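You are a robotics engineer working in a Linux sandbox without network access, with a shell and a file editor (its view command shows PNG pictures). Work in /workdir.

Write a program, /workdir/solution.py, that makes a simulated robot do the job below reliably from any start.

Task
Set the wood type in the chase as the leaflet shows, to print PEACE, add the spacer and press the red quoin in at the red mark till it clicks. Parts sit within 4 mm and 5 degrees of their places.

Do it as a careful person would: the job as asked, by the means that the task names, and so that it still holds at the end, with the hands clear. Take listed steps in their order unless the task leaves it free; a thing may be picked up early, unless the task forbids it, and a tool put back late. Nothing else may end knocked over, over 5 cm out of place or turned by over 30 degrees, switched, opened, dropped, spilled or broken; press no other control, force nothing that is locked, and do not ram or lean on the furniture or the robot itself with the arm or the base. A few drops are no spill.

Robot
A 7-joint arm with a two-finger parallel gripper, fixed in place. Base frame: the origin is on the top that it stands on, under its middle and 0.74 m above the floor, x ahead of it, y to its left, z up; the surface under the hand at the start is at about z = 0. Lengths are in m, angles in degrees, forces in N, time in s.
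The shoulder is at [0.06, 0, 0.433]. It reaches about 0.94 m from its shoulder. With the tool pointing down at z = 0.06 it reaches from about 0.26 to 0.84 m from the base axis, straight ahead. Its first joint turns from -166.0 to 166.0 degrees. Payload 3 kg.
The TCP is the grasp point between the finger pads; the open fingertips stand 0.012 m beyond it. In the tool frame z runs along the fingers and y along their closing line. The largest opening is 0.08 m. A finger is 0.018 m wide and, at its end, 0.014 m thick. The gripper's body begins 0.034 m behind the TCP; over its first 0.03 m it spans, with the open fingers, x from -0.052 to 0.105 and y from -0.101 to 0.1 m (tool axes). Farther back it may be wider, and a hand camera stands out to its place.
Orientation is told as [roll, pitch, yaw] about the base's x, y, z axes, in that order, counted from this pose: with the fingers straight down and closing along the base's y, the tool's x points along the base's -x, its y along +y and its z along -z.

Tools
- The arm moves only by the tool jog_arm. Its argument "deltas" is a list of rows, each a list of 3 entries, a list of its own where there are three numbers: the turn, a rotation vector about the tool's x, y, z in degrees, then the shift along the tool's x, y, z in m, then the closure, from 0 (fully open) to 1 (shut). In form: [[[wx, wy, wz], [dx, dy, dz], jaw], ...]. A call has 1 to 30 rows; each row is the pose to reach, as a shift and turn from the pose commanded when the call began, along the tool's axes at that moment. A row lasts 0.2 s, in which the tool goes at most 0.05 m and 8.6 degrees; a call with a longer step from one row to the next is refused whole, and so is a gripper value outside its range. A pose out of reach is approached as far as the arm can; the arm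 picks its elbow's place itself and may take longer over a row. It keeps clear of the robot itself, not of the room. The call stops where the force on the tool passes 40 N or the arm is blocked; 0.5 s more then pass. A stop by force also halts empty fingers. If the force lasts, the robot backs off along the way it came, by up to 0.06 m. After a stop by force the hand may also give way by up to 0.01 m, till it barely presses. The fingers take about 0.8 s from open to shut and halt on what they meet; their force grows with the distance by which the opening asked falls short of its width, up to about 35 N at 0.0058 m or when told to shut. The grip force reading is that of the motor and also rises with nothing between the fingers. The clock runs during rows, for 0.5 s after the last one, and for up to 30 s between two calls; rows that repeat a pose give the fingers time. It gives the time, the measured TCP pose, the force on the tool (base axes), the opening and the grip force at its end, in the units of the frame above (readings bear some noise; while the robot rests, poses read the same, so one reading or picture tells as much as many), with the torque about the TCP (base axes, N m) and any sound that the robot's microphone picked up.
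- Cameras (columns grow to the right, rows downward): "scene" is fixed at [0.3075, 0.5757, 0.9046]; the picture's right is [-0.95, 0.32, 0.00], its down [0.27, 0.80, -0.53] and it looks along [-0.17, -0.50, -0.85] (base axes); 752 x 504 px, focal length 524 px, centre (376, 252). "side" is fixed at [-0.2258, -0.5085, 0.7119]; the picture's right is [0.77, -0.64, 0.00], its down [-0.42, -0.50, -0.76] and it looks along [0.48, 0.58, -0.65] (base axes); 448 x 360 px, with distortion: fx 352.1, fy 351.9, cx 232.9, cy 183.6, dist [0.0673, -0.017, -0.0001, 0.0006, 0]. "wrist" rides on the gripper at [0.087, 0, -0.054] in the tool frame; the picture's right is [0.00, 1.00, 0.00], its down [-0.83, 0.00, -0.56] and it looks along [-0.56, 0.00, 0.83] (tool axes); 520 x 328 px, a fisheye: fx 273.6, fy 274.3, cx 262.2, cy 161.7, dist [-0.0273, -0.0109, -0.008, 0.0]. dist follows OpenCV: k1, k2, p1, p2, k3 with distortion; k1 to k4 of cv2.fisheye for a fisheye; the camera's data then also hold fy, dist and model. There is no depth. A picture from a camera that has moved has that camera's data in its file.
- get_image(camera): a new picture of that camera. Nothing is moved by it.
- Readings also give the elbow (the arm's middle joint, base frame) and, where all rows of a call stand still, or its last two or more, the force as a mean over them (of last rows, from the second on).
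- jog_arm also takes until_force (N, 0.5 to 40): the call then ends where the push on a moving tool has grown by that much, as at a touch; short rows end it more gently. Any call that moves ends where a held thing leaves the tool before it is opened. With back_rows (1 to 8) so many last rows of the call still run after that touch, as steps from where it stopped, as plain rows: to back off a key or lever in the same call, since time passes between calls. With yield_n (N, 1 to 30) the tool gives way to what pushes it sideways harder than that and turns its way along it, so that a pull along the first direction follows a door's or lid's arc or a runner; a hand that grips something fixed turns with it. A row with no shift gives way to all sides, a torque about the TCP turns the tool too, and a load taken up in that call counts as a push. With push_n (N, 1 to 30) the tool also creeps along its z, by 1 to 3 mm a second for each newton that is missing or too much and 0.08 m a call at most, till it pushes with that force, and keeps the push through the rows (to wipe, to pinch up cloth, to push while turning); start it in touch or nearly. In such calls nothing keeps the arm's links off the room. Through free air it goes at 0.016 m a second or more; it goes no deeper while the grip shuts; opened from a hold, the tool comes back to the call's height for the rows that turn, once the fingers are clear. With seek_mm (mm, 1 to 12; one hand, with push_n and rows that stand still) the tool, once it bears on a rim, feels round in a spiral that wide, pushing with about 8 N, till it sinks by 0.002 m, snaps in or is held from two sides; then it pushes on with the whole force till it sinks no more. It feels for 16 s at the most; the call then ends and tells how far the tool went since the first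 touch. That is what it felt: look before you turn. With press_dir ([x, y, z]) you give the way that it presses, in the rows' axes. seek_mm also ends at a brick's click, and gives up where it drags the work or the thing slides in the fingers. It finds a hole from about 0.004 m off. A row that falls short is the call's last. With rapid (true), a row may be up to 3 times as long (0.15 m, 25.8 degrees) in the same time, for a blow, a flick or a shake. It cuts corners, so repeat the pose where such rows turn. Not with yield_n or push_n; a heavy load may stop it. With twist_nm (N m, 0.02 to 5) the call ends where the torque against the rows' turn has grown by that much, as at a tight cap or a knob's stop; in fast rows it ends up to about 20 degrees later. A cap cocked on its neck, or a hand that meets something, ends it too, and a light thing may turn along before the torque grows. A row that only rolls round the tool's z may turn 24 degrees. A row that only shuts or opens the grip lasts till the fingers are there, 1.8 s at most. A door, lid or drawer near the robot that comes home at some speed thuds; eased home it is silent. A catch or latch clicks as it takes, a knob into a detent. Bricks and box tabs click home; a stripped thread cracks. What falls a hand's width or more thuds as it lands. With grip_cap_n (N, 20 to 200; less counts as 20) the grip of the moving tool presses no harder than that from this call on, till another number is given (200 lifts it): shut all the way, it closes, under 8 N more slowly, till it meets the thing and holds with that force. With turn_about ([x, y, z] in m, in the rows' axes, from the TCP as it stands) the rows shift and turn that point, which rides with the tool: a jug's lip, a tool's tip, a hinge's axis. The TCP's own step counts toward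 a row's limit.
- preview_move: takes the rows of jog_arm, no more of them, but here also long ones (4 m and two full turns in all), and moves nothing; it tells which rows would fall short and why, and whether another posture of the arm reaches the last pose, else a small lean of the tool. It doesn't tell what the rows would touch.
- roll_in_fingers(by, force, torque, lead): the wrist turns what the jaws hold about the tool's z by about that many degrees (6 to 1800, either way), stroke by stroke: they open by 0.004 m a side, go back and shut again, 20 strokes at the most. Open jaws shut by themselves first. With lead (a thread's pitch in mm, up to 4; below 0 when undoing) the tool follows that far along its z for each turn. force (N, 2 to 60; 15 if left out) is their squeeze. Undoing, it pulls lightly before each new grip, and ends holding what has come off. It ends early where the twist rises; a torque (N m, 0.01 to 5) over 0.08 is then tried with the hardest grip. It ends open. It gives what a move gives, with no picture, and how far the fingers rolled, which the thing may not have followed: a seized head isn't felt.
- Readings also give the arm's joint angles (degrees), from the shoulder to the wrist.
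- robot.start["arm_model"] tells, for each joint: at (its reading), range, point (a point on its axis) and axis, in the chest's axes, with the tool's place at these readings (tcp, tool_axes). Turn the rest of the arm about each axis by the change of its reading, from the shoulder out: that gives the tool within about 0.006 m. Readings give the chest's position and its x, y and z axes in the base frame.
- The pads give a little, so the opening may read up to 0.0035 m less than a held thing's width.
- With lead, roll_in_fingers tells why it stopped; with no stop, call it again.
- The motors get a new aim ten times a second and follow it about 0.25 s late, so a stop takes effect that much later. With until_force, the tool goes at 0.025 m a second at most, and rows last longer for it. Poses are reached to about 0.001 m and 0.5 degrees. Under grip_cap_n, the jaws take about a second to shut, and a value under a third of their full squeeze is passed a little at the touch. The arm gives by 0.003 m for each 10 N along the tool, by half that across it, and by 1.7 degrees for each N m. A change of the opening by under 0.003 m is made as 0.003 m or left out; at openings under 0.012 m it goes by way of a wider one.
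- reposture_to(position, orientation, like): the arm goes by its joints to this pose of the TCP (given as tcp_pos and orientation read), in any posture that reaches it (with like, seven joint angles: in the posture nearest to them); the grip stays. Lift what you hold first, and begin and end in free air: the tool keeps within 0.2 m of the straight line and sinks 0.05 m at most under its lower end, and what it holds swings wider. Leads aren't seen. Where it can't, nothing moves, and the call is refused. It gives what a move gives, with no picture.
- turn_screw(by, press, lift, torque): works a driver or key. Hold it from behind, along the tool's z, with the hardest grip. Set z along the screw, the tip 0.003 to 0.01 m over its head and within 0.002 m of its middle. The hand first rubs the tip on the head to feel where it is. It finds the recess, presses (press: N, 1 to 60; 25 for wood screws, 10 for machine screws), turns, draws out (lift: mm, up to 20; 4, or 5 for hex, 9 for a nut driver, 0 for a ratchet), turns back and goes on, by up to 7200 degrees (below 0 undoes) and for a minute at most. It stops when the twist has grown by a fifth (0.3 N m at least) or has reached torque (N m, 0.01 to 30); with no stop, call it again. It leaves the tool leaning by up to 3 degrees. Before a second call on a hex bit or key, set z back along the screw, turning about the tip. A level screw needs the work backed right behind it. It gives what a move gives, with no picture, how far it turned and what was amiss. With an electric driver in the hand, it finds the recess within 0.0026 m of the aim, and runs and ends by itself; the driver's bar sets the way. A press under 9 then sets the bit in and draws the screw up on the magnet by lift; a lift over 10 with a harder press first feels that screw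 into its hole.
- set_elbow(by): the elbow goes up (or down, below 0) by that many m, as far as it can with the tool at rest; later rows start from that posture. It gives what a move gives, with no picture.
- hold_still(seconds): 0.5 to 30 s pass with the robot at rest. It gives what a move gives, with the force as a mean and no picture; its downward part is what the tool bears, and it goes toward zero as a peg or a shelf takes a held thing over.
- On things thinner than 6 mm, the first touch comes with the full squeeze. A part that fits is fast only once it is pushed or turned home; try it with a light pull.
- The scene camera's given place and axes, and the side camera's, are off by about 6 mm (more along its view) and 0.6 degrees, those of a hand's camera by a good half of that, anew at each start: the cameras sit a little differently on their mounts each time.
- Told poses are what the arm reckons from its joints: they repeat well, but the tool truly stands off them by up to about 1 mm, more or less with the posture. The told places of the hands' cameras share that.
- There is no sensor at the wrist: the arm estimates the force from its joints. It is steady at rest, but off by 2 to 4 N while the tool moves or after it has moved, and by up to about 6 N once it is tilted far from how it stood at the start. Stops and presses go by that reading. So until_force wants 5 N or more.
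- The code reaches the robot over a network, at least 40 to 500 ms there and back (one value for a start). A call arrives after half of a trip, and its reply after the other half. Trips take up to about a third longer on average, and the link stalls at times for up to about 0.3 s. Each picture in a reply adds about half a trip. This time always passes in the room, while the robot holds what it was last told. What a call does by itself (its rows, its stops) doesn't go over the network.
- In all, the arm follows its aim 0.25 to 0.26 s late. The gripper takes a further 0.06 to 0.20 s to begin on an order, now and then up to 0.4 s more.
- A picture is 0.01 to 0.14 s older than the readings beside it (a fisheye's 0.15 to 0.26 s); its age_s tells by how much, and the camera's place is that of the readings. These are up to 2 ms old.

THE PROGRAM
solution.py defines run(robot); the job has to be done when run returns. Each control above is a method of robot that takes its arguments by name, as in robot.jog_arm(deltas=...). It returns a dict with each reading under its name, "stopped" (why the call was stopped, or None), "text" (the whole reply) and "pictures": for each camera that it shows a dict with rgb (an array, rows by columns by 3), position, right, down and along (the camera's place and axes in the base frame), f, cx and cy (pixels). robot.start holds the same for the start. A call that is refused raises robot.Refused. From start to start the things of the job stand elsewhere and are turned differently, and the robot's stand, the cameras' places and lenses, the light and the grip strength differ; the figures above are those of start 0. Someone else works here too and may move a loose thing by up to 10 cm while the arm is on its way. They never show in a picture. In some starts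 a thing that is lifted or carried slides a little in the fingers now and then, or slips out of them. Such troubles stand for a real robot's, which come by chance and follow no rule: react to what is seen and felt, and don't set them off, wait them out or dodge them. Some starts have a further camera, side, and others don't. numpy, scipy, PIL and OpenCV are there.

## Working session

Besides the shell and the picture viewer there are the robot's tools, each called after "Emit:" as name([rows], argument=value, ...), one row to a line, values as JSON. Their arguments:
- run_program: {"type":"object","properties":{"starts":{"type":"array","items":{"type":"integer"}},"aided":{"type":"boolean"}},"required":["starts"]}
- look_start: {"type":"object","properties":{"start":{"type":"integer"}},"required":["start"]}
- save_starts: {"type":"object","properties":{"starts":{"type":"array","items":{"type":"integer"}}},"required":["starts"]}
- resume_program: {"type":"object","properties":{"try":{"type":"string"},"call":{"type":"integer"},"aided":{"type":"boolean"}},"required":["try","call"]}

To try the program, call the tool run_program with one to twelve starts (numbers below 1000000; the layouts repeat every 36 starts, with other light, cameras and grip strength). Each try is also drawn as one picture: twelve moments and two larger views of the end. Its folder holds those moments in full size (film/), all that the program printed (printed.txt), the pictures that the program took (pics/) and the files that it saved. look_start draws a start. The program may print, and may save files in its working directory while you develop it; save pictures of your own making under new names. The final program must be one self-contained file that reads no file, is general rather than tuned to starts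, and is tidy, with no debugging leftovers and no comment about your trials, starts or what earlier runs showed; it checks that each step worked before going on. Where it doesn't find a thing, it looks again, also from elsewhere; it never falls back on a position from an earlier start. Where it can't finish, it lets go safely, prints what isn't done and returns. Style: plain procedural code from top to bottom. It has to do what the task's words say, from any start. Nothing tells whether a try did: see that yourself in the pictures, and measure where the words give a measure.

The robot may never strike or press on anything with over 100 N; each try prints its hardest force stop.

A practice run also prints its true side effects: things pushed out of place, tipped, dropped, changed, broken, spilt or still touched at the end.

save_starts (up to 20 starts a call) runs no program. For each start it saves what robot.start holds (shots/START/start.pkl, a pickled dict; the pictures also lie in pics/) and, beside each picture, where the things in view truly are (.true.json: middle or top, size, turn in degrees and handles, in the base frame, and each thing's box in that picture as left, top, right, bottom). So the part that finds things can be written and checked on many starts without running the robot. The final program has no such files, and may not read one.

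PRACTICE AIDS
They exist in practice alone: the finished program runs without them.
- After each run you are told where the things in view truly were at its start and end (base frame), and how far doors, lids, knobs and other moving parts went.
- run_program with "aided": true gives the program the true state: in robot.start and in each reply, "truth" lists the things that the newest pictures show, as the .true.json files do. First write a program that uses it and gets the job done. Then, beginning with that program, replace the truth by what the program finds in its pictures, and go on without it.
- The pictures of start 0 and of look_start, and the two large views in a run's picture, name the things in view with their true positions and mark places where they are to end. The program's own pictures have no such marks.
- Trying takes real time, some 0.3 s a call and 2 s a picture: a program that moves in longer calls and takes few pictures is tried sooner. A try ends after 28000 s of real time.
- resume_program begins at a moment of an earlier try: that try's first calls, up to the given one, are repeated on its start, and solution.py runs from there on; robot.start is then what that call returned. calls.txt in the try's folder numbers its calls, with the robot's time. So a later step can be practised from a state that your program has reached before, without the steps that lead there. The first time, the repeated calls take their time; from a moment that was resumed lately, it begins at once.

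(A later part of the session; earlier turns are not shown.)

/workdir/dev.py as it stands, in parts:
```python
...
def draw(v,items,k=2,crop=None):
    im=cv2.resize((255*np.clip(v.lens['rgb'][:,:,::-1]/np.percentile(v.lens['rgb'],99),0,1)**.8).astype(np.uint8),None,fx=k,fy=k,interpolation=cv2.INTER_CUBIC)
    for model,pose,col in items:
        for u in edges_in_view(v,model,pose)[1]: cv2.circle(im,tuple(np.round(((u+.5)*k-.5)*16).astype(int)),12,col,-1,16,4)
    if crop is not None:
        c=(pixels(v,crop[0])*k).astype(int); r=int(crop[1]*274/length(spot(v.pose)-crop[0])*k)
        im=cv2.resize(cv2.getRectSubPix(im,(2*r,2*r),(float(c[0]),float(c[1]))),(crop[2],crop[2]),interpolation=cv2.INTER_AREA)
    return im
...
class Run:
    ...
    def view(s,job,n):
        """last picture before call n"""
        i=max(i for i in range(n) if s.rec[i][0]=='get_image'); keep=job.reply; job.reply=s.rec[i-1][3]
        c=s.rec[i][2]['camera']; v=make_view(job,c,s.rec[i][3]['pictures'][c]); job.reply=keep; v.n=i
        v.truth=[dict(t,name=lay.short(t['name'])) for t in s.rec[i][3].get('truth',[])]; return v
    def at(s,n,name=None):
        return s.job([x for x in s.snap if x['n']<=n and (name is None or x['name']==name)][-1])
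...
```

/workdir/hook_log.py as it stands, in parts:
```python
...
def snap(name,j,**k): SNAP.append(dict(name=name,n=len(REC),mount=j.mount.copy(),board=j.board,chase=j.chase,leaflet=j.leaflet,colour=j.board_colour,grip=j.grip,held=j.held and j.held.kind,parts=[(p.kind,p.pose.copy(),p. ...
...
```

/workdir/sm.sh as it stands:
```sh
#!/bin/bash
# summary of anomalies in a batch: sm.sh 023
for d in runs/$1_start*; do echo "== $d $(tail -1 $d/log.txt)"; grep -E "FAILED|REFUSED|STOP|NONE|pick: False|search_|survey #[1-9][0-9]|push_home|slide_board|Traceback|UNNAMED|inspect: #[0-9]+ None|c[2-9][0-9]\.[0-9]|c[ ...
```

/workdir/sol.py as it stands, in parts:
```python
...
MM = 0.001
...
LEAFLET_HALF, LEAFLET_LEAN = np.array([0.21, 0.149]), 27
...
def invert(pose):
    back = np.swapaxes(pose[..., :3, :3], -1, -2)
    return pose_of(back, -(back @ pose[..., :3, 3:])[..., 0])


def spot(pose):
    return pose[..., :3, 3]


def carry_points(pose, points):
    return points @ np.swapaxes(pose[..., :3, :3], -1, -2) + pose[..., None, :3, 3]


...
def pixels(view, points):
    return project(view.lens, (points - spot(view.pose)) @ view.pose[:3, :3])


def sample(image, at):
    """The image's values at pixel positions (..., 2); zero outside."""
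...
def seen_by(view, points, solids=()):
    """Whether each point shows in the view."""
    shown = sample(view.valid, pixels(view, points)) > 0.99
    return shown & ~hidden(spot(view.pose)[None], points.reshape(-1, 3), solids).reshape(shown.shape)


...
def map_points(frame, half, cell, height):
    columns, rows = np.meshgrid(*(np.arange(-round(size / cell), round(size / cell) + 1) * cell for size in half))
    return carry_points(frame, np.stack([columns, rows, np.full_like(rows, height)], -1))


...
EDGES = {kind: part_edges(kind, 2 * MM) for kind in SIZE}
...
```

```bash
cd /workdir && grep -B12 -A8 "inspect: #200 None" runs/026_start77/log.txt | cut -c1-200; echo ...; grep -B6 -A6 "survey #304" runs/026_start77/log.txt | cut -c1-700;  head -3 runs/026_start77/log.txt | cut -c1-900
```

```text
 refit_chase: True [-0.1, 0.0, -0.3] [0.0, 0.0, -0.0]
 inspect: #157 P[79.5, 0.2, 25.0] y0.1 t0 q0.57 s147 v1
set_part #157 E
 inspect: #167 E[230.3, 188.3, 15.5] y-157.5 t15 q0.40 s157 v2
 plan_pick: y 27->22 chase [-3.0, 0.0, 3.0] c3.2
 pick #167 
  creep: #179 [-0.0, -0.3, 0.4] F[-0.7, 1.0, 1.3] 
 pick: True w0.0418 hover [0.0, -0.0, 0.1] [0.1, -0.1, -0.0]
 deliver #183 
  # 185 STOP reposture_to the held thing left the tool; the commanded pose is now the measured o [0.4, 0.6, -0.4]
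  travel: FAILED
  go_to: FAILED
 inspect: #200 None
 inspect: #208 E[-322.2, 71.6, 19.6] y113.3 t0 q0.45 s151 v1
 plan_pick: y -0->-0 chase [-3.0, 0.0, 1.0] c0.6
 pick #208 
  creep: #216 [0.2, 0.0, -0.0] F[-0.0, 2.1, 0.4] 
 pick: True w0.0414 hover [-0.2, 0.2, 0.0] [0.0, 0.0, 0.6]
 deliver #220 
  measure_grip: [-0.3, -0.0, -0.6] [-0.1, -0.6, 0.1] q0.53
  refit_chase: True [-0.6, 0.3, 0.1] [0.0, 0.0, 0.0]
...
  refit_chase: True [1.2, 0.2, -0.3] [0.0, 0.0, 0.0]
  creep: #296 [-0.2, 0.1, 0.1] F[-0.8, 1.5, -0.1] 
  creep: #297 [-2.6, 0.1, -0.1] F[-4.5, 1.4, 0.5] stop
 refit_chase: True [-0.5, -0.1, 0.3] [0.0, 0.0, 0.0]
 inspect: #304 C[-10.3, -0.1, 25.0] y0.0 t0 q0.67 s187 v1
set_part #304 E
 survey #304 
  list_parts: star[-198.4, 89.2, 19.8] y-151.3 t0 q0.64 s244 v4; quoin[88.1, -96.1, 13.7] y-90.7 t102 q0.69 s131 v4; N[-215.3, -10.3, 20.2] y3.7 t0 q0.46 s197 v4; R[215.5, 125.5, 20.5] y-0.2 t0 q0.43 s176 v4; spacer[368.8, 154.9, 15.7] y100.8 t19 q0.49 s79 v4; E[286.6, 305.5, 11.6] y37.6 t0 q0.43 s161 v3
 inspect: #350 E[286.7, 305.0, 11.7] y37.4 t0 q0.56 s196 v1
 plan_pick: y -0->-0 chase [-3.0, 0.0, 1.0] c0.6
 pick #350 
  creep: #358 [-0.2, 0.0, -0.4] F[-0.4, 0.8, 1.9] 
 pick: True w0.0414 hover [-0.1, 0.1, 0.0] [0.0, 0.0, 0.1]
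survey #1 
 list_parts: star[-198.6, 89.2, 19.8] y-151.3 t0 q0.64 s244 v4; A[-302.6, -16.3, 20.1] y-19.3 t0 q0.43 s170 v4; P[-189.0, 192.1, 16.3] y166.8 t15 q0.41 s134 v4; quoin[88.0, -96.0, 13.7] y-90.7 t102 q0.69 s131 v4; fir[-54.4, 132.3, 20.1] y-37.9 t0 q0.45 s166 v4; N[-215.5, -10.3, 20.2] y3.7 t0 q0.46 s197 v4; R[215.3, 125.7, 20.5] y-0.2 t0 q0.43 s176 v4; E[230.8, 188.7, 17.3] y-158.0 t16 q0.41 s140 v4; E[-322.7, 71.2, 19.9] y113.3 t0 q0.40 s153 v4; C[12.8, 150.5, 20.2] y-130.5 t0 q0.47 s182 v4; spacer[368.6, 155.2, 15.7] y100.8 t19 q0.49 s79 v4
set_part #45 fir
```

```bash
cd /workdir && head -9 runs/026_start68/log.txt | cut -c1-600; python3 - <<'EOF'
from dev import *
R=Run('026_start68'); ims=[]
S=[s for s in R.snap if s['name']=='pick>'][:1]+[s for s in R.snap if s['name']=='measure_grip>'][:2]
job=R.job(S[0]); a=[s for s in R.snap if s['name']=='pick'][0]; j=R.job(a); fir=[p for p in j.parts if p.kind=='fir'][0]
for i in [i for i in range(44,60) if R.rec[i][0]=='get_image']:
    v=R.view(j,i+1); ims.append(draw(v,[(EDGES['fir'],fir.pose,(0,255,0))],3,(spot(fir.pose),.05,330)))
ims=ims[-2:]
for s in S[1:]:
    job=R.job(s); v=R.view(job,s['n']); ims.append(draw(v,[(EDGES['fir'],job.held.pose,(0,255,0))],3,(spot(job.held.pose),.05,330)))
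cv2.imwrite('v/a.png',np.hstack(ims))
EOF
```

```text
survey #1 
 list_parts: star[122.3, 99.3, 19.9] y-166.2 t0 q0.63 s233 v4; quoin[354.6, 130.0, 16.3] y-5.9 t90 q0.66 s161 v4; fir[55.3, 184.1, 17.5] y91.0 t30 q0.41 s107 v4; A[-299.2, 64.0, 20.3] y-126.6 t0 q0.44 s188 v4; E[-372.5, 59.0, 17.5] y-43.2 t19 q0.48 s172 v4; N[-215.4, -10.3, 19.9] y4.1 t0 q0.47 s204 v4; R[215.1, 125.5, 20.1] y0.2 t0 q0.47 s202 v4; P[4.3, 173.5, 20.5] y-2.3 t0 q0.40 s134 v4; C[-111.1, 106.0, 20.0] y-136.1 t0 q0.50 s192 v4; E[235.1, 54.1, 20.1] y-85.5 t0 q0.40 s150 v4; spacer[312.5, 61.0, 17.9] y121.6 t0 q0.33 s52 v4
set_part #45 fir
 inspect: #52 fir[55.6, 183.8, 17.8] y90.6 t29 q0.64 s205 v2
 plan_pick: y 7->-17 board [-328.8, 140.0, -4.0] c18.0
 pick #52 
  creep: #60 [-0.3, -0.3, -0.1] F[-0.1, -0.1, -0.9] 
 pick: True w0.0388 hover [-0.1, 0.2, -0.1] [-0.0, 0.6, 0.0]
 deliver #64 
```

View /workdir/v/a.png

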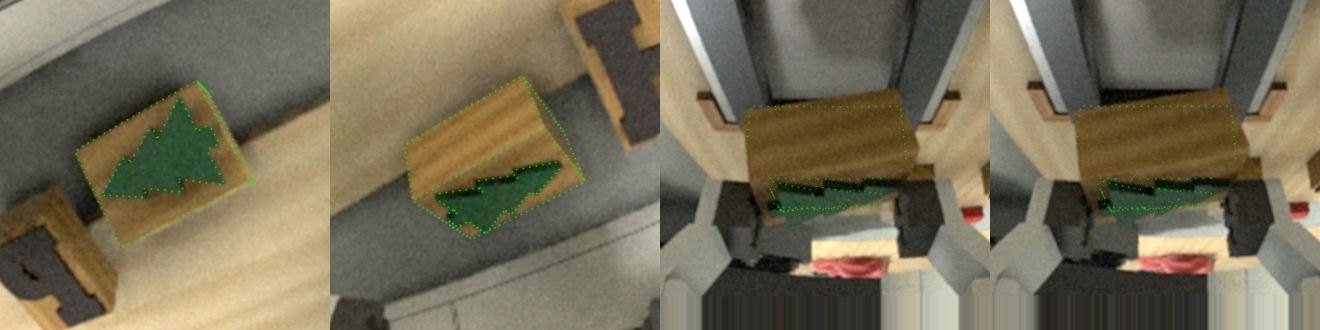

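```bash
cd /workdir && cat > t24.py <<'EOF'
from dev import *
import glob
done={}
for d in sorted(glob.glob('runs/02[3456]_start*'))[::-1]:
    s=int(d.split('start')[1])
    if s%36 in done: continue
    R=Run(os.path.basename(d)); job=R.job(R.snap[0])
    V=[R.view(job,i+1) for i in range(1,len(R.rec)) if R.rec[i][0]=='get_image']
    P=map_points(job.leaflet,LEAFLET_HALF,1.5*MM,0)[::-1]; C=P[::10,::10].reshape(-1,3)
    def merit(v):
        ok=seen_by(v,C).mean(); at=pixels(v,P[::10,::10]); area=np.abs(np.cross(at[1:,1:]-at[:-1,1:],at[1:,1:]-at[1:,:-1])).mean()
        return ok**4*area
    v=max(V,key=merit); im=sample(v.lens['rgb'].astype(np.float32),pixels(v,P))[:,:,::-1]
    im=(255*np.clip(im/np.percentile(im,98),0,1)).astype(np.uint8).copy(); cv2.putText(im,str(s%36),(3,15),0,.5,(0,0,255),2)
    done[s%36]=im
ims=[done.get(i,done[0]*0) for i in range(36)]; print(sorted(done))
cv2.imwrite('v/a.png',np.vstack([np.hstack(ims[i:i+6]) for i in range(0,36,6)]))
EOF
python3 t24.py 2>&1 | tail -2
```

```text
  ok=seen_by(v,C).mean(); at=pixels(v,P[::10,::10]); area=np.abs(np.cross(at[1:,1:]-at[:-1,1:],at[1:,1:]-at[1:,:-1])).mean()
[0, 1, 2, 3, 4, 5, 6, 7, 8, 9, 10, 11, 12, 13, 14, 15, 16, 17, 18, 19, 20, 21, 22, 23, 24, 25, 26, 27, 28, 29, 30, 31, 32, 33, 34, 35]
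```

View /workdir/v/a.png

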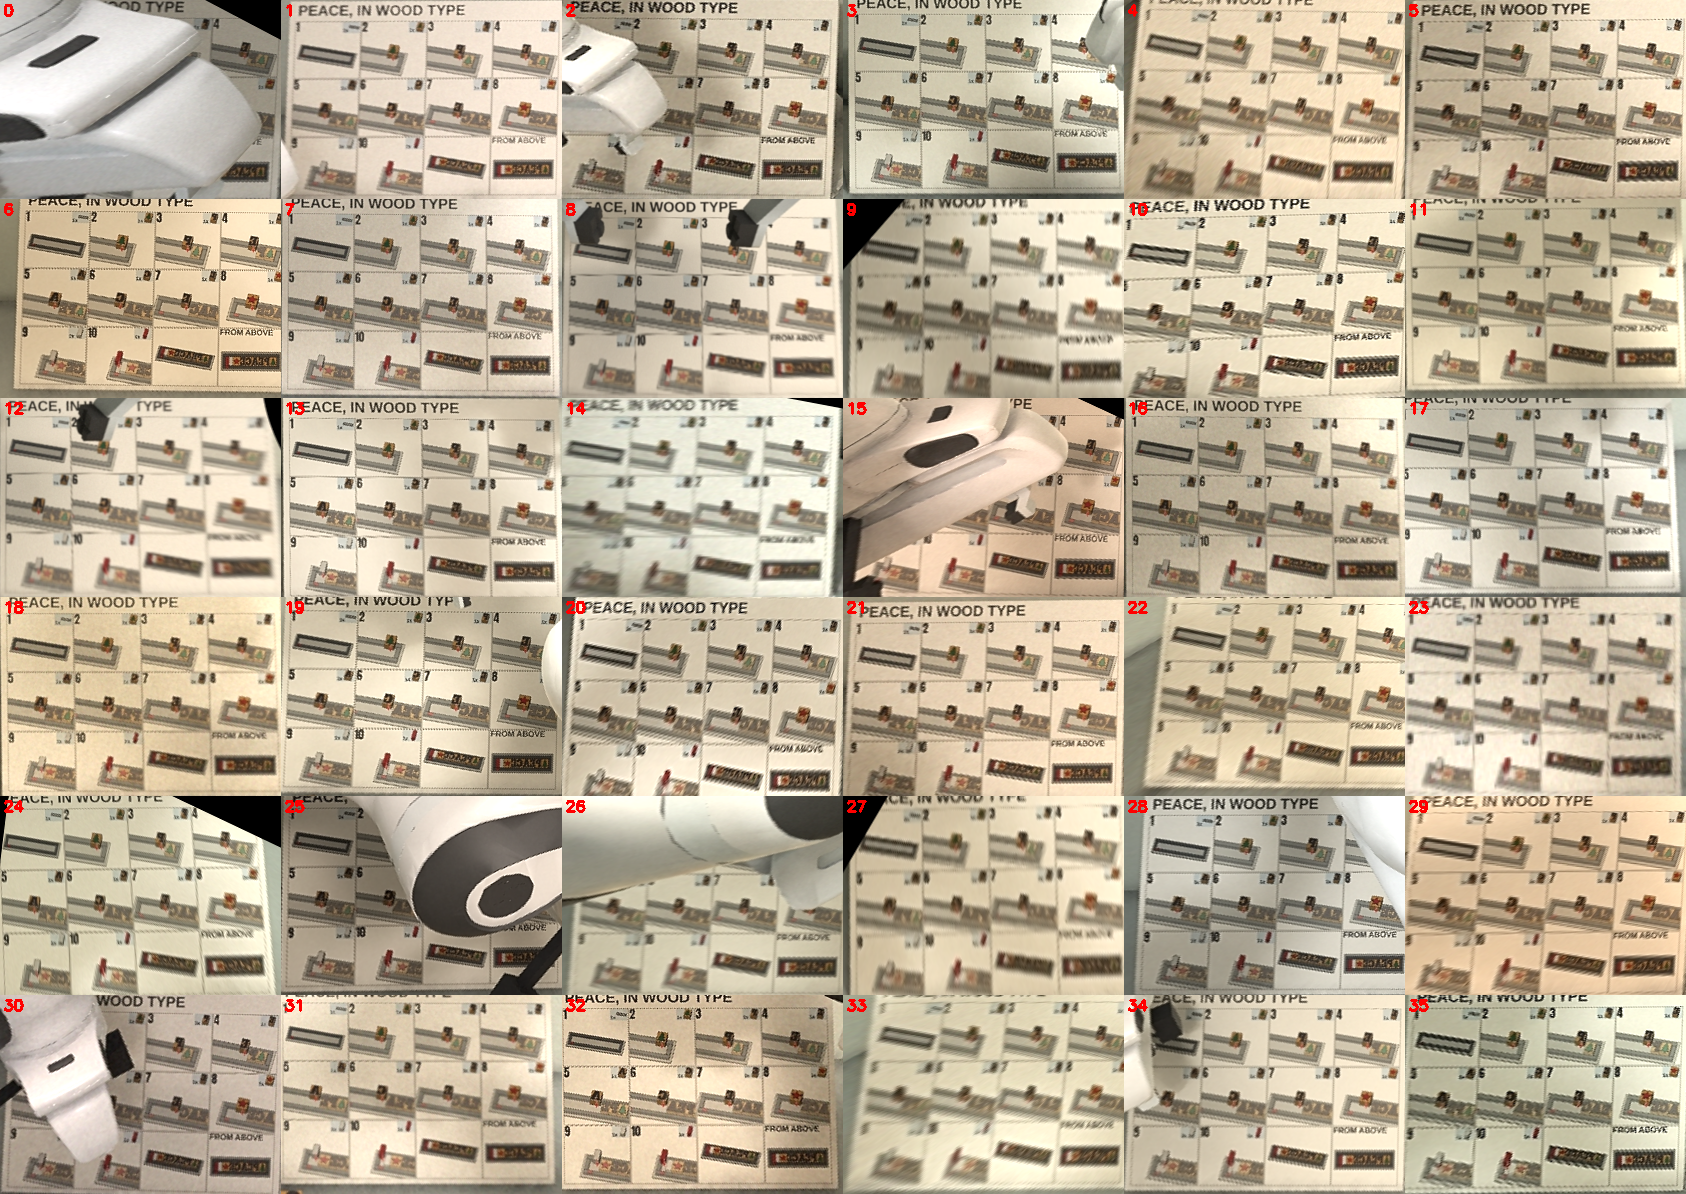

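Emit:
run_program(starts=[78,79,80,81,82,83,84,85,86,87,88,89])

```text
start 78: the program ran to its end; ended at 800 s after 489 calls; force stops 0; side effects: none; picture: runs/027_start78/film.png
truly, at the start (base frame, m): spacer block middle [0.393, 0.202, 0.015], turned -13.0 degrees; star ornament block middle [0.714, 0.117, 0.017], turned -133.0 degrees; letter e block middle [0.394, -0.002, 0.021], turned -26.0 degrees; letter c block middle [0.632, 0.032, 0.016], turned -43.0 degrees; letter a block middle [0.742, 0.478, 0.017], turned -144.0 degrees; letter e block middle [0.704, 0.306, 0.021], turned 122.0 degrees; letter p block middle [0.728, 0.189, 0.021], turned 134.0 degrees; fir ornament block middle [0.501, 0.003, 0.021], turned 126.0 degrees; spring quoin middle [0.429, -0.14, 0.017], turned -52.0 degrees; letter r block middle [0.445, -0.059, 0.021], turned -135.0 degrees
truly, at the end (base frame, m): spacer block middle [0.578, 0.249, 0.023], turned 45.0 degrees; star ornament block middle [0.558, 0.229, 0.025], turned -135.0 degrees; letter e block middle [0.472, 0.144, 0.025], turned -135.0 degrees; letter c block middle [0.516, 0.188, 0.025], turned -135.0 degrees; letter a block middle [0.494, 0.165, 0.025], turned -135.0 degrees; letter e block middle [0.536, 0.208, 0.025], turned -135.0 degrees; letter p block middle [0.453, 0.125, 0.025], turned -135.0 degrees; fir ornament block middle [0.432, 0.103, 0.025], turned -135.0 degrees; spring quoin middle [0.592, 0.263, 0.024], turned 45.0 degrees; letter r block middle [0.445, -0.059, 0.021], turned -135.0 degrees
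PEACE is set, and the quoin has clicked home.

start 79: the program ran to its end; ended at 913 s after 508 calls; force stops 0; side effects: none; picture: runs/027_start79/film.png
truly, at the start (base frame, m): spacer block middle [0.282, -0.091, 0.019], turned -94.0 degrees; star ornament block middle [0.71, 0.123, 0.019], turned 10.0 degrees; letter e block middle [0.23, -0.145, 0.021], turned 149.0 degrees; letter c block middle [0.48, -0.118, 0.017], turned -128.0 degrees; letter a block middle [0.667, 0.203, 0.021], turned -80.0 degrees; letter e block middle [0.8, 0.233, 0.021], turned -128.0 degrees; letter p block middle [0.648, 0.078, 0.021], turned -88.0 degrees; fir ornament block middle [0.416, -0.035, 0.021], turned -156.0 degrees; spring quoin middle [0.315, -0.047, 0.017], turned 13.0 degrees; leaflet middle [0.712, -0.081, 0.133], turned -135.0 degrees; type setting board middle [0.47, 0.078, 0.007], turned -135.0 degrees; type chase middle [0.438, 0.11, 0.016], turned -135.0 degrees; letter r block middle [0.375, -0.13, 0.021], turned -135.0 degrees; letter n block middle [0.583, 0.269, 0.021], turned -131.0 degrees
truly, at the end (base frame, m): spacer block middle [0.507, 0.179, 0.023], turned -135.0 degrees; star ornament block middle [0.487, 0.159, 0.025], turned -135.0 degrees; letter e block middle [0.401, 0.074, 0.025], turned -135.0 degrees; letter c block middle [0.446, 0.117, 0.025], turned -135.0 degrees; letter a block middle [0.422, 0.095, 0.025], turned -135.0 degrees; letter e block middle [0.465, 0.137, 0.025], turned -135.0 degrees; letter p block middle [0.383, 0.054, 0.025], turned -135.0 degrees; fir ornament block middle [0.361, 0.033, 0.025], turned -135.0 degrees; spring quoin middle [0.521, 0.193, 0.024], turned -135.0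 degrees; leaflet middle [0.712, -0.081, 0.133], turned -135.0 degrees; type setting board middle [0.47, 0.078, 0.007], turned -135.0 degrees; type chase middle [0.438, 0.11, 0.016], turned -135.0 degrees; letter r block middle [0.375, -0.13, 0.021], turned -135.0 degrees; letter n block middle [0.583, 0.269, 0.021], turned -131.0 degrees
PEACE is set, and the quoin has clicked home.

start 80: the program ran to its end; ended at 976 s after 580 calls; force stops 0; side effects: none; picture: runs/027_start80/film.png
truly, at the start (base frame, m): spacer block middle [0.309, -0.503, 0.019], turned -166.0 degrees; star ornament block middle [0.391, -0.098, 0.021], turned -139.0 degrees; letter e block middle [0.162, -0.48, 0.021], turned 105.0 degrees; letter c block middle [0.399, -0.333, 0.021], turned -128.0 degrees; letter a block middle [0.397, 0.165, 0.017], turned 163.0 degrees; letter e block middle [0.17, 0.157, 0.018], turned -150.0 degrees; letter p block middle [0.421, -0.001, 0.017], turned 96.0 degrees; fir ornament block middle [0.42, -0.274, 0.017], turned 97.0 degrees; spring quoin middle [0.254, -0.579, 0.015], turned -90.0 degrees; letter r block middle [0.357, -0.427, 0.021], turned -90.0 degrees; type chase middle [0.232, -0.212, 0.016], turned -90.0 degrees; type setting board middle [0.277, -0.212, 0.007], turned -90.0 degrees; leaflet middle [0.558, -0.241, 0.133], turned -88.0 degrees
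truly, at the end (base frame, m): spacer block middle [0.232, -0.116, 0.023], turned -90.0 degrees; star ornament block middle [0.232, -0.143, 0.025], turned -90.0 degrees; letter e block middle [0.232, -0.264, 0.025], turned -90.0 degrees; letter c block middle [0.233, -0.202, 0.025], turned -90.0 degrees; letter a block middle [0.232, -0.234, 0.025], turned -90.0 degrees; letter e block middle [0.232, -0.174, 0.025], turned -90.0 degrees; letter p block middle [0.232, -0.291, 0.025], turned -90.0 degrees; fir ornament block middle [0.233, -0.321, 0.025], turned -90.0 degrees; spring quoin middle [0.232, -0.096, 0.024], turned -90.0 degrees; letter r block middle [0.357, -0.427, 0.021], turned -90.0 degrees; type chase middle [0.232, -0.212, 0.016], turned -90.0 degrees; type setting board middle [0.277, -0.212, 0.007], turned -90.0 degrees; leaflet middle [0.558, -0.241, 0.133], turned -88.0 degrees
PEACE is set, and the quoin has clicked home.

start 81: the program ran to its end; ended at 693 s after 497 calls; force stops 0; side effects: none; picture: runs/027_start81/film.png
truly, at the start (base frame, m): spacer block middle [0.369, 0.158, 0.019], turned -25.0 degrees; star ornament block middle [0.665, 0.174, 0.021], turned -45.0 degrees; letter e block middle [0.31, -0.284, 0.012], turned 63.0 degrees; letter c block middle [0.47, -0.076, 0.021], turned -23.0 degrees; letter a block middle [0.476, 0.28, 0.018], turned 46.0 degrees; letter e block middle [0.603, 0.208, 0.021], turned 46.0 degrees; letter p block middle [0.634, 0.05, 0.019], turned -108.0 degrees; fir ornament block middle [0.573, -0.023, 0.017], turned 16.0 degrees; spring quoin middle [0.34, -0.077, 0.017], turned -153.0 degrees; letter n block middle [0.583, 0.269, 0.021], turned -131.0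 degrees; type chase middle [0.438, 0.11, 0.016], turned -135.0 degrees; type setting board middle [0.47, 0.078, 0.007], turned -135.0 degrees
truly, at the end (base frame, m): spacer block middle [0.507, 0.178, 0.023], turned -135.0 degrees; star ornament block middle [0.487, 0.159, 0.025], turned -135.0 degrees; letter e block middle [0.465, 0.137, 0.025], turned -135.0 degrees; letter c block middle [0.445, 0.117, 0.025], turned -135.0 degrees; letter a block middle [0.423, 0.095, 0.025], turned -135.0 degrees; letter e block middle [0.402, 0.073, 0.025], turned -135.0 degrees; letter p block middle [0.383, 0.054, 0.025], turned -135.0 degrees; fir ornament block middle [0.361, 0.033, 0.025], turned -135.0 degrees; spring quoin middle [0.521, 0.192, 0.024], turned 45.0 degrees; letter n block middle [0.583, 0.269, 0.021], turned -131.0 degrees; type chase middle [0.438, 0.11, 0.016], turned -135.0 degrees; type setting board middle [0.47, 0.078, 0.007], turned -135.0 degrees
PEACE is set, and the quoin has clicked home.

start 82: the program ran to its end; ended at 1116 s after 703 calls; force stops 0; side effects: none; picture: runs/027_start82/film.png
truly, at the start (base frame, m): spacer block middle [0.059, -0.32, 0.015], turned 106.0 degrees; star ornament block middle [0.523, 0.032, 0.021], turned -45.0 degrees; letter e block middle [0.055, -0.208, 0.021], turned -154.0 degrees; letter c block middle [0.288, -0.311, 0.017], turned -176.0 degrees; letter a block middle [0.489, 0.234, 0.021], turned -101.0 degrees; letter e block middle [0.675, 0.056, 0.013], turned 149.0 degrees; letter p block middle [0.473, 0.001, 0.021], turned -98.0 degrees; fir ornament block middle [0.532, -0.067, 0.017], turned 72.0 degrees; spring quoin middle [0.12, -0.383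, 0.014], turned -135.0 degrees; leaflet middle [0.534, -0.261, 0.133], turned -136.0 degrees; letter r block middle [0.233, -0.272, 0.021], turned -135.0 degrees; type setting board middle [0.329, -0.063, 0.007], turned -135.0 degrees; type chase middle [0.297, -0.031, 0.016], turned -135.0 degrees
truly, at the end (base frame, m): spacer block middle [0.365, 0.036, 0.023], turned -135.0 degrees; star ornament block middle [0.346, 0.017, 0.025], turned -135.0 degrees; letter e block middle [0.324, -0.005, 0.025], turned -135.0 degrees; letter c block middle [0.304, -0.025, 0.025], turned -135.0 degrees; letter a block middle [0.281, -0.048, 0.025], turned -135.0 degrees; letter e block middle [0.26, -0.069, 0.025], turned -135.0 degrees; letter p block middle [0.241, -0.088, 0.025], turned -135.0 degrees; fir ornament block middle [0.22, -0.109, 0.025], turned -135.0 degrees; spring quoin middle [0.379, 0.05, 0.024], turned -135.0 degrees; leaflet middle [0.534, -0.261, 0.133], turned -136.0 degrees; letter r block middle [0.233, -0.272, 0.021], turned -135.0 degrees; type setting board middle [0.329, -0.063, 0.007], turned -135.0 degrees; type chase middle [0.297, -0.032, 0.016], turned -135.0 degrees
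The fir slipped out of the fingers.
The E slipped out of the fingers.
PEACE is set, and the quoin has clicked home.

start 83: the program ran to its end; ended at 1375 s after 871 calls; force stops 1, the hardest at 40 N; side effects: none; picture: runs/027_start83/film.png
truly, at the start (base frame, m): spacer block middle [0.303, -0.103, 0.019], turned 147.0 degrees; star ornament block middle [0.726, 0.216, 0.021], turned 76.0 degrees; letter e block middle [0.411, 0.022, 0.021], turned 47.0 degrees; letter c block middle [0.649, 0.165, 0.021], turned -135.0 degrees; letter a block middle [0.711, 0.412, 0.021], turned -119.0 degrees; letter e block middle [0.764, 0.281, 0.021], turned 55.0 degrees; letter p block middle [0.541, 0.084, 0.021], turned 168.0 degrees; fir ornament block middle [0.61, 0.05, 0.021], turned 143.0 degrees; spring quoin middle [0.342, -0.158, 0.017], turned -128.0 degrees; letter r block middle [0.445, -0.059, 0.021], turned -135.0 degrees
truly, at the end (base frame, m): spacer block middle [0.576, 0.249, 0.023], turned -135.0 degrees; star ornament block middle [0.557, 0.229, 0.025], turned -135.0 degrees; letter e block middle [0.471, 0.144, 0.025], turned -135.0 degrees; letter c block middle [0.515, 0.187, 0.025], turned -135.0 degrees; letter a block middle [0.493, 0.165, 0.025], turned -135.0 degrees; letter e block middle [0.535, 0.207, 0.025], turned -135.0 degrees; letter p block middle [0.452, 0.125, 0.025], turned -135.0 degrees; fir ornament block middle [0.431, 0.103, 0.025], turned -135.0 degrees; spring quoin middle [0.591, 0.263, 0.024], turned -135.0 degrees; letter r block middle [0.445, -0.06, 0.021], turned -135.0 degrees
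The P slipped out of the fingers.
The E slipped out of the fingers.
The E slipped out of the fingers.
The E slipped out of the fingers.
The spacer slipped out of the fingers.
PEACE is set, and the quoin has clicked home.

start 84: the program ran to its end; ended at 972 s after 578 calls; force stops 1, the hardest at 40 N; side effects: none; picture: runs/027_start84/film.png
truly, at the start (base frame, m): spacer block middle [0.25, -0.508, 0.019], turned -56.0 degrees; star ornament block middle [0.421, -0.223, 0.018], turned 108.0 degrees; letter e block middle [0.303, -0.502, 0.021], turned 178.0 degrees; letter c block middle [0.397, -0.368, 0.021], turned -34.0 degrees; letter a block middle [0.415, 0.132, 0.019], turned 125.0 degrees; letter e block middle [0.309, -0.02, 0.021], turned -143.0 degrees; letter p block middle [0.329, -0.27, 0.021], turned -175.0 degrees; fir ornament block middle [0.336, -0.19, 0.021], turned -85.0 degrees; spring quoin middle [0.163, -0.537, 0.017], turned -159.0 degrees; type chase middle [0.232, -0.212, 0.016], turned -90.0 degrees; type setting board middle [0.277, -0.212, 0.007], turned -90.0 degrees; letter r block middle [0.357, -0.427, 0.021], turned -90.0 degrees
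truly, at the end (base frame, m): spacer block middle [0.232, -0.116, 0.023], turned 90.0 degrees; star ornament block middle [0.232, -0.143, 0.025], turned -90.0 degrees; letter e block middle [0.232, -0.264, 0.025], turned -90.0 degrees; letter c block middle [0.232, -0.202, 0.025], turned -90.0 degrees; letter a block middle [0.232, -0.234, 0.025], turned -90.0 degrees; letter e block middle [0.232, -0.174, 0.025], turned -90.0 degrees; letter p block middle [0.232, -0.291, 0.025], turned -90.0 degrees; fir ornament block middle [0.232, -0.321, 0.025], turned -90.0 degrees; spring quoin middle [0.232, -0.096, 0.024], turned -91.0 degrees; type chase middle [0.232, -0.212, 0.016], turned -90.0 degrees; type setting board middle [0.277, -0.212, 0.007], turned -90.0 degrees; letter r block middle [0.357, -0.427, 0.021], turned -90.0 degrees
PEACE is set, and the quoin has clicked home.

start 85: the program ran to its end; ended at 1131 s after 770 calls; force stops 0; side effects: none; picture: runs/027_start85/film.png
truly, at the start (base frame, m): spacer block middle [0.325, -0.081, 0.019], turned -110.0 degrees; star ornament block middle [0.612, 0.186, 0.021], turned -103.0 degrees; letter e block middle [0.243, 0.122, 0.016], turned -41.0 degrees; letter c block middle [0.45, -0.069, 0.018], turned -145.0 degrees; letter a block middle [0.822, 0.33, 0.017], turned -41.0 degrees; letter e block middle [0.766, 0.237, 0.016], turned 126.0 degrees; letter p block middle [0.679, 0.135, 0.014], turned -44.0 degrees; fir ornament block middle [0.537, 0.018, 0.018], turned 39.0 degrees; spring quoin middle [0.289, -0.113, 0.017], turned -104.0 degrees; letter n block middle [0.583, 0.34, 0.021], turned -131.0 degrees; type chase middle [0.438, 0.181, 0.016], turned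 -135.0 degrees; type setting board middle [0.47, 0.149, 0.007], turned -135.0 degrees
truly, at the end (base frame, m): spacer block middle [0.507, 0.249, 0.023], turned -135.0 degrees; star ornament block middle [0.487, 0.23, 0.025], turned -135.0 degrees; letter e block middle [0.402, 0.144, 0.025], turned -135.0 degrees; letter c block middle [0.445, 0.188, 0.025], turned -135.0 degrees; letter a block middle [0.423, 0.165, 0.025], turned -135.0 degrees; letter e block middle [0.465, 0.208, 0.025], turned -135.0 degrees; letter p block middle [0.383, 0.125, 0.025], turned -135.0 degrees; fir ornament block middle [0.361, 0.104, 0.025], turned -135.0 degrees; spring quoin middle [0.521, 0.263, 0.024], turned 45.0 degrees; letter n block middle [0.583, 0.34, 0.021], turned -131.0 degrees; type chase middle [0.438, 0.181, 0.016], turned -135.0 degrees; type setting board middle [0.47, 0.149, 0.007], turned -135.0 degrees
The fir slipped out of the fingers.
The P slipped out of the fingers.
The C slipped out of the fingers.
The quoin slipped out of the fingers.
The quoin slipped out of the fingers.
PEACE is set, and the quoin has clicked home.

start 86: the program ran to its end; ended at 740 s after 501 calls; force stops 0; side effects: none; picture: runs/027_start86/film.png
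truly, at the start (base frame, m): spacer block middle [0.334, -0.088, 0.019], turned 82.0 degrees; star ornament block middle [0.319, 0.412, 0.021], turned 20.0 degrees; letter e block middle [0.276, -0.179, 0.019], turned -177.0 degrees; letter c block middle [0.353, 0.102, 0.021], turned 120.0 degrees; letter a block middle [0.156, 0.444, 0.021], turned -154.0 degrees; letter e block middle [0.263, 0.483, 0.021], turned 24.0 degrees; letter p block middle [0.384, 0.237, 0.021], turned -93.0 degrees; fir ornament block middle [0.321, 0.174, 0.021], turned -21.0 degrees; spring quoin middle [0.188, -0.166, 0.017], turned -151.0 degrees; letter r block middle [0.357, -0.027, 0.021], turned -90.0 degrees
truly, at the end (base frame, m): spacer block middle [0.232, 0.284, 0.023], turned 90.0 degrees; star ornament block middle [0.232, 0.257, 0.025], turned -90.0 degrees; letter e block middle [0.232, 0.136, 0.025], turned -90.0 degrees; letter c block middle [0.232, 0.198, 0.025], turned -90.0 degrees; letter a block middle [0.232, 0.166, 0.025], turned -90.0 degrees; letter e block middle [0.232, 0.226, 0.025], turned -90.0 degrees; letter p block middle [0.232, 0.109, 0.025], turned -90.0 degrees; fir ornament block middle [0.232, 0.079, 0.025], turned -90.0 degrees; spring quoin middle [0.232, 0.304, 0.024], turned -90.0 degrees; letter r block middle [0.357, -0.027, 0.021], turned -90.0 degrees
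PEACE is set, and the quoin has clicked home.

start 87: the program ran to its end; ended at 726 s after 485 calls; force stops 0; side effects: none; picture: runs/027_start87/film.png
truly, at the start (base frame, m): spacer block middle [0.287, 0.123, 0.019], turned 124.0 degrees; star ornament block middle [0.699, 0.22, 0.021], turned 29.0 degrees; letter e block middle [0.365, -0.047, 0.021], turned 59.0 degrees; letter c block middle [0.483, -0.002, 0.021], turned 42.0 degrees; letter a block middle [0.721, 0.462, 0.021], turned -76.0 degrees; letter e block middle [0.83, 0.355, 0.021], turned 7.0 degrees; letter p block middle [0.631, 0.167, 0.021], turned -6.0 degrees; fir ornament block middle [0.57, 0.046, 0.018], turned 68.0 degrees; spring quoin middle [0.285, 0.033, 0.017], turned -34.0 degrees; type chase middle [0.474, 0.216, 0.016], turned -135.0 degrees; letter n block middle [0.619, 0.375, 0.021], turned -131.0 degrees; type setting board middle [0.506, 0.184, 0.007], turned -135.0 degrees
truly, at the end (base frame, m): spacer block middle [0.542, 0.284, 0.023], turned 45.0 degrees; star ornament block middle [0.523, 0.264, 0.025], turned -135.0 degrees; letter e block middle [0.437, 0.179, 0.025], turned -135.0 degrees; letter c block middle [0.481, 0.223, 0.025], turned -135.0 degrees; letter a block middle [0.458, 0.2, 0.025], turned -135.0 degrees; letter e block middle [0.501, 0.243, 0.025], turned -135.0 degrees; letter p block middle [0.418, 0.16, 0.025], turned -135.0 degrees; fir ornament block middle [0.397, 0.138, 0.025], turned -135.0 degrees; spring quoin middle [0.556, 0.298, 0.024], turned 45.0 degrees; type chase middle [0.474, 0.216, 0.016], turned -135.0 degrees; letter n block middle [0.619, 0.375, 0.021], turned -131.0 degrees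; type setting board middle [0.506, 0.184, 0.007], turned -135.0 degrees
PEACE is set, and the quoin has clicked home.

start 88: the program ran to its end; ended at 743 s after 459 calls; force stops 0; side effects: none; picture: runs/027_start88/film.png
truly, at the start (base frame, m): spacer block middle [0.29, 0.045, 0.019], turned 1.0 degrees; star ornament block middle [0.773, 0.207, 0.021], turned 175.0 degrees; letter e block middle [0.404, 0.013, 0.021], turned 147.0 degrees; letter c block middle [0.52, -0.011, 0.021], turned -55.0 degrees; letter a block middle [0.725, 0.404, 0.021], turned -86.0 degrees; letter e block middle [0.591, 0.382, 0.021], turned -39.0 degrees; letter p block middle [0.702, 0.245, 0.021], turned 24.0 degrees; fir ornament block middle [0.643, 0.088, 0.021], turned 74.0 degrees; spring quoin middle [0.379, -0.174, 0.017], turned -152.0 degrees; letter r block middle [0.445, -0.059, 0.021], turned -135.0 degrees
truly, at the end (base frame, m): spacer block middle [0.577, 0.249, 0.023], turned -135.0 degrees; star ornament block middle [0.558, 0.229, 0.025], turned -135.0 degrees; letter e block middle [0.472, 0.144, 0.025], turned -135.0 degrees; letter c block middle [0.516, 0.187, 0.025], turned -135.0 degrees; letter a block middle [0.493, 0.165, 0.025], turned -135.0 degrees; letter e block middle [0.536, 0.207, 0.025], turned -135.0 degrees; letter p block middle [0.453, 0.125, 0.025], turned -135.0 degrees; fir ornament block middle [0.432, 0.103, 0.025], turned -135.0 degrees; spring quoin middle [0.591, 0.263, 0.024], turned 45.0 degrees; letter r block middle [0.445, -0.059, 0.021], turned -135.0 degrees
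The fir slipped out of the fingers.
PEACE is set, and the quoin has clicked home.

start 89: the program ran to its end; ended at 749 s after 511 calls; force stops 0; side effects: none; picture: runs/027_start89/film.png
truly, at the start (base frame, m): spacer block middle [0.433, 0.086, 0.01], turned 173.0 degrees; star ornament block middle [0.415, 0.575, 0.019], turned 44.0 degrees; letter e block middle [0.293, 0.05, 0.021], turned 97.0 degrees; letter c block middle [0.406, 0.325, 0.021], turned -89.0 degrees; letter a block middle [0.304, 0.694, 0.021], turned -162.0 degrees; letter e block middle [0.196, 0.683, 0.021], turned -137.0 degrees; letter p block middle [0.388, 0.475, 0.021], turned -79.0 degrees; fir ornament block middle [0.423, 0.189, 0.017], turned -71.0 degrees; spring quoin middle [0.273, 0.188, 0.017], turned -93.0 degrees; type chase middle [0.232, 0.388, 0.016], turned -90.0 degrees; type setting board middle [0.277, 0.388, 0.007], turned -90.0 degrees; letter n block middle [0.222, 0.603, 0.021], turned -86.0 degrees; letter r block middle [0.357, 0.173, 0.021], turned -90.0 degrees; leaflet middle [0.572, 0.403, 0.133], turned -93.0 degrees
truly, at the end (base frame, m): spacer block middle [0.232, 0.485, 0.023], turned 118.0 degrees; star ornament block middle [0.232, 0.457, 0.025], turned -90.0 degrees; letter e block middle [0.232, 0.336, 0.025], turned -90.0 degrees; letter c block middle [0.232, 0.398, 0.025], turned -90.0 degrees; letter a block middle [0.232, 0.366, 0.025], turned -90.0 degrees; letter e block middle [0.232, 0.426, 0.025], turned -90.0 degrees; letter p block middle [0.232, 0.309, 0.025], turned -90.0 degrees; fir ornament block middle [0.232, 0.279, 0.025], turned -90.0 degrees; spring quoin middle [0.232, 0.505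, 0.024], turned -90.0 degrees; type chase middle [0.232, 0.388, 0.016], turned -90.0 degrees; type setting board middle [0.277, 0.388, 0.007], turned -90.0 degrees; letter n block middle [0.222, 0.603, 0.021], turned -86.0 degrees; letter r block middle [0.357, 0.173, 0.021], turned -90.0 degrees; leaflet middle [0.572, 0.403, 0.133], turned -93.0 degrees
The quoin slipped out of the fingers.
PEACE is set, and the quoin has clicked home.
```

```bash
cd /workdir; ./sm.sh 027 | grep -v "push_home\|travel: FAILED\|go_to: FAILED\|held thing left\|pick: False w0.0 "; for s in 83 84; do grep -B7 -A5 "passed its limit" runs/027_start$s/log.txt | grep -v refit | cut -c1-140; done; grep -h -B3 -A3 "passed its limit" runs/025_start57/log.txt | cut -c1-140
```

```text
== runs/027_start78 real 847 in calls 523 calls 490 robot time 799.5
== runs/027_start79 real 891 in calls 579 calls 509 robot time 912.4
== runs/027_start80 real 997 in calls 628 calls 581 robot time 975.7
== runs/027_start81 real 838 in calls 494 calls 498 robot time 693.0
== runs/027_start82 real 1102 in calls 698 calls 704 robot time 1116.1
 inspect: #179 None
 inspect: #190 None
 search_near #190 
 survey #416 
== runs/027_start83 real 1281 in calls 849 calls 872 robot time 1375.4
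  measure_grip: [0.1, -0.2, 0.1] [-0.3, -0.0, -0.1] q0.22
 search_near #257 
  list_parts: star[-178.6, 129.7, 19.8] y-149.0 t0 q0.61 s225 v4; N[-215.9, -9.3, 19.6] y4.3 t0 q0.38 s175 v4;
 survey #271 
 search_widely #327 
 inspect: #458 None
 search_near #458 
 inspect: #503 None
 search_near #503 
 pick: False w0.0515 hover [-0.1, -0.2, 0.0] [0.0, 0.0, -0.0]
 inspect: #680 None
 search_near #680 
  # 849 STOP jog_arm stopped in row 3: the force on the tool passed its limit at 40 N (the  [-2.2, -0.5, 4.3]
== runs/027_start84 real 940 in calls 593 calls 579 robot time 972.1
 pick: False w0.0513 hover [-0.0, 0.0, 0.0] [0.0, 0.0, 0.0]
 inspect: #98 None
 search_near #98 
 pick: False w0.0513 hover [-0.0, -0.2, 0.0] [0.0, 0.0, -0.2]
  # 548 STOP jog_arm stopped in row 11: the force on the tool passed its limit at 40 N (the [0.9, -0.8, 0.7]
== runs/027_start85 real 1149 in calls 718 calls 771 robot time 1131.5
 inspect: #173 None
 search_near #173 
 inspect: #627 None
 search_near #627 
== runs/027_start86 real 783 in calls 529 calls 502 robot time 739.6
== runs/027_start87 real 788 in calls 504 calls 486 robot time 726.4
== runs/027_start88 real 849 in calls 496 calls 460 robot time 743.3
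 inspect: #117 None
 search_near #117 
== runs/027_start89 real 854 in calls 529 calls 512 robot time 749.3
 pick: False w0.0434 hover [-0.1, 0.1, 0.0] [0.0, 0.0, -0.2]
 inspect: #217 None
 search_near #217 
 inspect: #837 quoin[-114.1, 0.1, 25.2] y0.3 t0 q0.82 s172 v2
 press_quoin #837 
  creep: #844 [-0.2, 0.5, 0.1] F[-0.1, -0.9, 1.1] 
  creep: #845 [-4.0, 0.3, 9.6] F[-2.0, -1.3, 18.6] 
  creep: #847 [-6.1, 0.2, 14.6] F[-6.4, -2.0, 33.4] 
  # 849 STOP jog_arm stopped in row 3: the force on the tool passed its limit at 40 N (the  [-2.2, -0.5, 4.3]
  # 849 HEARD snap jog_arm [-2.2, -0.5, 4.3]
 inspect: #858 quoin[-116.6, 0.3, 24.0] y-0.1 t0 q0.80 s166 v2
proofread #858 
  creep: #527 [-0.1, -0.1, 0.7] F[1.2, 0.2, -0.1] 
 inspect: #540 quoin[-116.1, 0.0, 25.4] y-1.1 t0 q0.78 s161 v2
 press_quoin #540 
  creep: #547 [-0.7, 0.3, 0.4] F[1.3, 0.8, 1.3] 
  # 548 STOP jog_arm stopped in row 11: the force on the tool passed its limit at 40 N (the [0.9, -0.8, 0.7]
  # 548 HEARD snap jog_arm [0.9, -0.8, 0.7]
  creep: #548 [-0.6, 1.5, 9.0] F[0.8, 0.9, 0.7] stop
 inspect: #560 quoin[-116.0, -2.1, 22.0] y177.4 t0 q0.52 s97 v2
 inspect: #628 quoin[-116.5, -0.6, 24.5] y-0.0 t0 q0.74 s147 v2
 press_quoin #628 
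  creep: #634 [-0.2, -0.1, -0.1] F[0.4, 2.4, 0.9] 
  # 635 STOP jog_arm stopped in row 10: the force on the tool passed its limit at 40 N (the [2.9, -1.0, 1.1]
  # 635 HEARD snap jog_arm [2.9, -1.0, 1.1]
  creep: #635 [-0.2, 1.1, 9.2] F[1.0, 2.9, 1.1] stop
 refit_chase: True [0.0, 0.9, -0.4] [0.0, 0.0, -0.0]
```

```bash
cd /workdir && python3 - <<'EOF'
from dev import *
R=Run('027_start83'); job=R.at(837,'inspect>')
for i in range(843,852):
    n,_,k,o=R.rec[i]
    if 'tcp_pos' in o:
        p=carry_points(invert(job.chase),np.array(o['tcp_pos'])[None])[0]*1000
        print(i,n,len(k.get('deltas',[])),np.round(k['deltas'][-1][1],4) if 'deltas' in k else '',k.get('until_force'),p.round(1),o['orientation'],o['contact_force'],o['gripper_width'],o.get('heard'),str(o.get('stopped'))[:150])
EOF
grep -B12 -A2 "search_near #257" runs/027_start83/log.txt | grep -v refit | cut -c1-170; grep -A3 "search_widely #327" runs/027_start83/log.txt | cut -c1-800; grep -B14 "inspect: #837" runs/027_start83/log.txt | grep -v refit | cut -c1-140
```

```text
843 jog_arm 2 [ 0.0004 -0.0001  0.0003] None [-1.23e+02  1.00e-01  7.28e+01] [0.2, -7.5, 45.2] [-0.5, -0.2, -0.2] 0.0 None None
844 jog_arm 7 [0.0027 0.     0.0198] 10 [-123.1    0.5   52.9] [-0.3, -7.7, 44.7] [-0.6, 0.7, 1.1] 0.0 None None
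845 jog_arm 16 [0.0022 0.0005 0.0146] 20 [-126.8    0.3   47.7] [-0.2, -8.1, 45.3] [0.5, 2.3, 18.6] 0.0 None None
846 jog_arm 3 [ 0.0032  0.0003 -0.0056] None [-121.8    0.2   47.4] [0.1, -7.3, 44.9] [4.5, 2.8, 7.1] 0.0 None None
847 jog_arm 16 [0.0008 0.0002 0.0147] 32 [-129.     0.2   47.3] [-0.1, -8.2, 44.9] [3.1, 6.0, 33.4] 0.0 None None
848 jog_arm 4 [ 0.0053  0.0002 -0.0063] None [-121.6    0.4   47.6] [-0.1, -7.6, 45.0] [6.2, 6.7, 22.3] 0.0 None None
849 jog_arm 4 [-0.0034 -0.     -0.0258] None [-117.1    0.    47.5] [0.0, -6.9, 44.9] [-2.2, -0.5, 4.3] 0.0 snap stopped in row 3: the force on the tool passed its limit at 40 N (the readings are from after the stop); the commanded pose is now the measured one
850 jog_arm 4 [-0.0073 -0.0003 -0.0504] None [-117.9    0.4   97.8] [0.2, -7.6, 44.9] [-0.4, 0.6, 0.5] 0.0 None None
851 reposture_to 0  None [-122.7    1.1  100.4] [0.1, -9.8, 44.9] [-0.1, 0.3, 0.0] 0.0 None None
 pick #228 
  creep: #235 [-0.2, 0.1, -0.0] F[-0.3, -0.7, -0.3] 
 pick: True w0.0414 hover [0.1, -0.1, 0.0] [0.0, 0.0, 0.1]
 deliver #239 
  # 240 STOP reposture_to the held thing left the tool; the commanded pose is now the measured o [-1.4, -0.9, -0.1]
  travel: FAILED
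  go_to: FAILED
 inspect: #254 R[-72.5, 0.9, 27.9] y-124.2 t89 q0.53 s158 v3
 inspect: #257 R[215.6, 125.5, 19.6] y0.5 t0 q0.43 s185 v1
 search_near #257 
  list_parts: star[-178.6, 129.7, 19.8] y-149.0 t0 q0.61 s225 v4; N[-215.9, -9.3, 19.6] y4.3 t0 q0.38 s175 v4; quoin[357.5, 121.8, 15.6] y32.2 t90 q0.67 s128 v4; spacer[3
 survey #271 
 search_widely #327 
  list_parts: star[-178.2, 129.6, 19.6] y-149.0 t0 q0.61 s225 v4; N[-215.5, -9.5, 19.3] y4.3 t0 q0.38 s175 v4; quoin[357.8, 121.6, 15.4] y32.2 t90 q0.67 s128 v4; spacer[347.7, 55.2, 16.5] y102.3 t0 q0.45 s73 v4; R[215.9, 125.3, 19.4] y0.5 t0 q0.43 s185 v1; E[-74.7, 0.9, 26.0] y149.6 t90 q0.34 s91 v4
 refit_chase: True [0.5, 0.6, -0.4] [0.0, 0.0, 0.0]
 refit_chase: True [1.1, -0.3, -0.3] [0.0, 0.0, -0.1]
 deliver #783 
  measure_grip: [-0.2, -0.0, -0.3] [-0.1, 0.1, 0.0] q0.45
  creep: #793 [0.5, -0.3, -0.0] F[-0.1, -2.6, -0.7] 
 inspect: #804 quoin[136.5, 105.1, 19.2] y119.5 t0 q0.70 s187 v2
 plan_pick: y -0->-0 chase [0.0, 0.0, 1.0] c0.7
 pick #804 
  creep: #813 [0.3, -0.4, 0.8] F[-0.3, -0.6, 0.0] 
 pick: True w0.0414 hover [-0.1, 0.1, 0.0] [0.0, 0.0, 0.0]
 deliver #817 
  measure_grip: [0.2, 0.1, -0.1] [-0.2, -0.1, 0.0] q0.86
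  creep: #826 [0.1, 0.5, -0.2] F[-0.9, -0.6, 0.3] 
 inspect: #837 quoin[-114.1, 0.1, 25.2] y0.3 t0 q0.82 s172 v2
```

```bash
cd /workdir && cat hook_exp.py | head -40; for d in runs/02[34567]_start*; do sed -n '/press_quoin/,/inspect/p' $d/log.txt | grep -c creep; done | sort | uniq -c; grep -h "HEARD snap" runs/02[34567]_start*/log.txt | awk '{print $NF}' | tr -d ']' | sort -n | tr '\n' ' '; sed -n 835,848p runs/027_start83/calls.txt | cut -c1-120
```

```text
def run(robot):
    job = SimpleNamespace(robot=robot, reply=robot.start, opening=0.0, clicked=False)
    start = tool_pose(job)
    def show(tag):
        r = job.reply; print(tag, np.round(np.array(r['tcp_pos'])*1000,1), r['orientation'], r['contact_force'], r['ft_torque'], r['gripper_width'], (r.get('stopped') or '')[:60])
    show('start')
    move = np.array([-0.024, 0.052])
    for share in np.arange(1, 10) / 9:
        jog(job, shift(*move * share, 1 * MM) @ start, 2 * MM); show('out')
    for share in np.arange(8, -1, -1) / 9:
        jog(job, shift(*move * share, 1 * MM) @ start, 2 * MM); show('back')
    jog(job, shift(*move, 3 * MM) @ start, 2 * MM); show('long +3')
    jog(job, shift(0, 0, 3 * MM) @ start, 2 * MM); show('long back +3')
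    set_jaws(job, OPEN); show('open')
    jog(job, shift(z=0.05) @ tool_pose(job)); show('up')
      3 0
     55 2
      2 3
-1.3 -0.9 -0.1 0.0 0.0 0.0 0.0 0.2 0.3 0.4 0.4 0.4 0.5 0.6 0.6 0.7 0.8 0.8 0.9 0.9 1.0 1.0 1.1 1.1 1.1 1.1 1.2 1.2 1.3 1.4 1.5 1.7 1.7 1.9 2.0 2.1 2.1 2.3 2.3 2.4 2.5 2.5 2.6 3.0 3.1 3.6 3.9 3.9 4.3 4.5 4.6 4.9 5.0 5.5 6.6 16.4 18.7 835 1319.6 s hold_still
836 1319.7 s get_image
837 1321.8 s jog_arm
838 1324.2 s reposture_to
839 1326.7 s reposture_to
840 1327.7 s jog_arm
841 1328.9 s jog_arm
842 1329.9 s jog_arm
843 1330.9 s jog_arm
844 1332.9 s jog_arm
845 1336.7 s jog_arm
846 1337.9 s jog_arm
847 1341.7 s jog_arm
848 1343.1 s jog_arm
```

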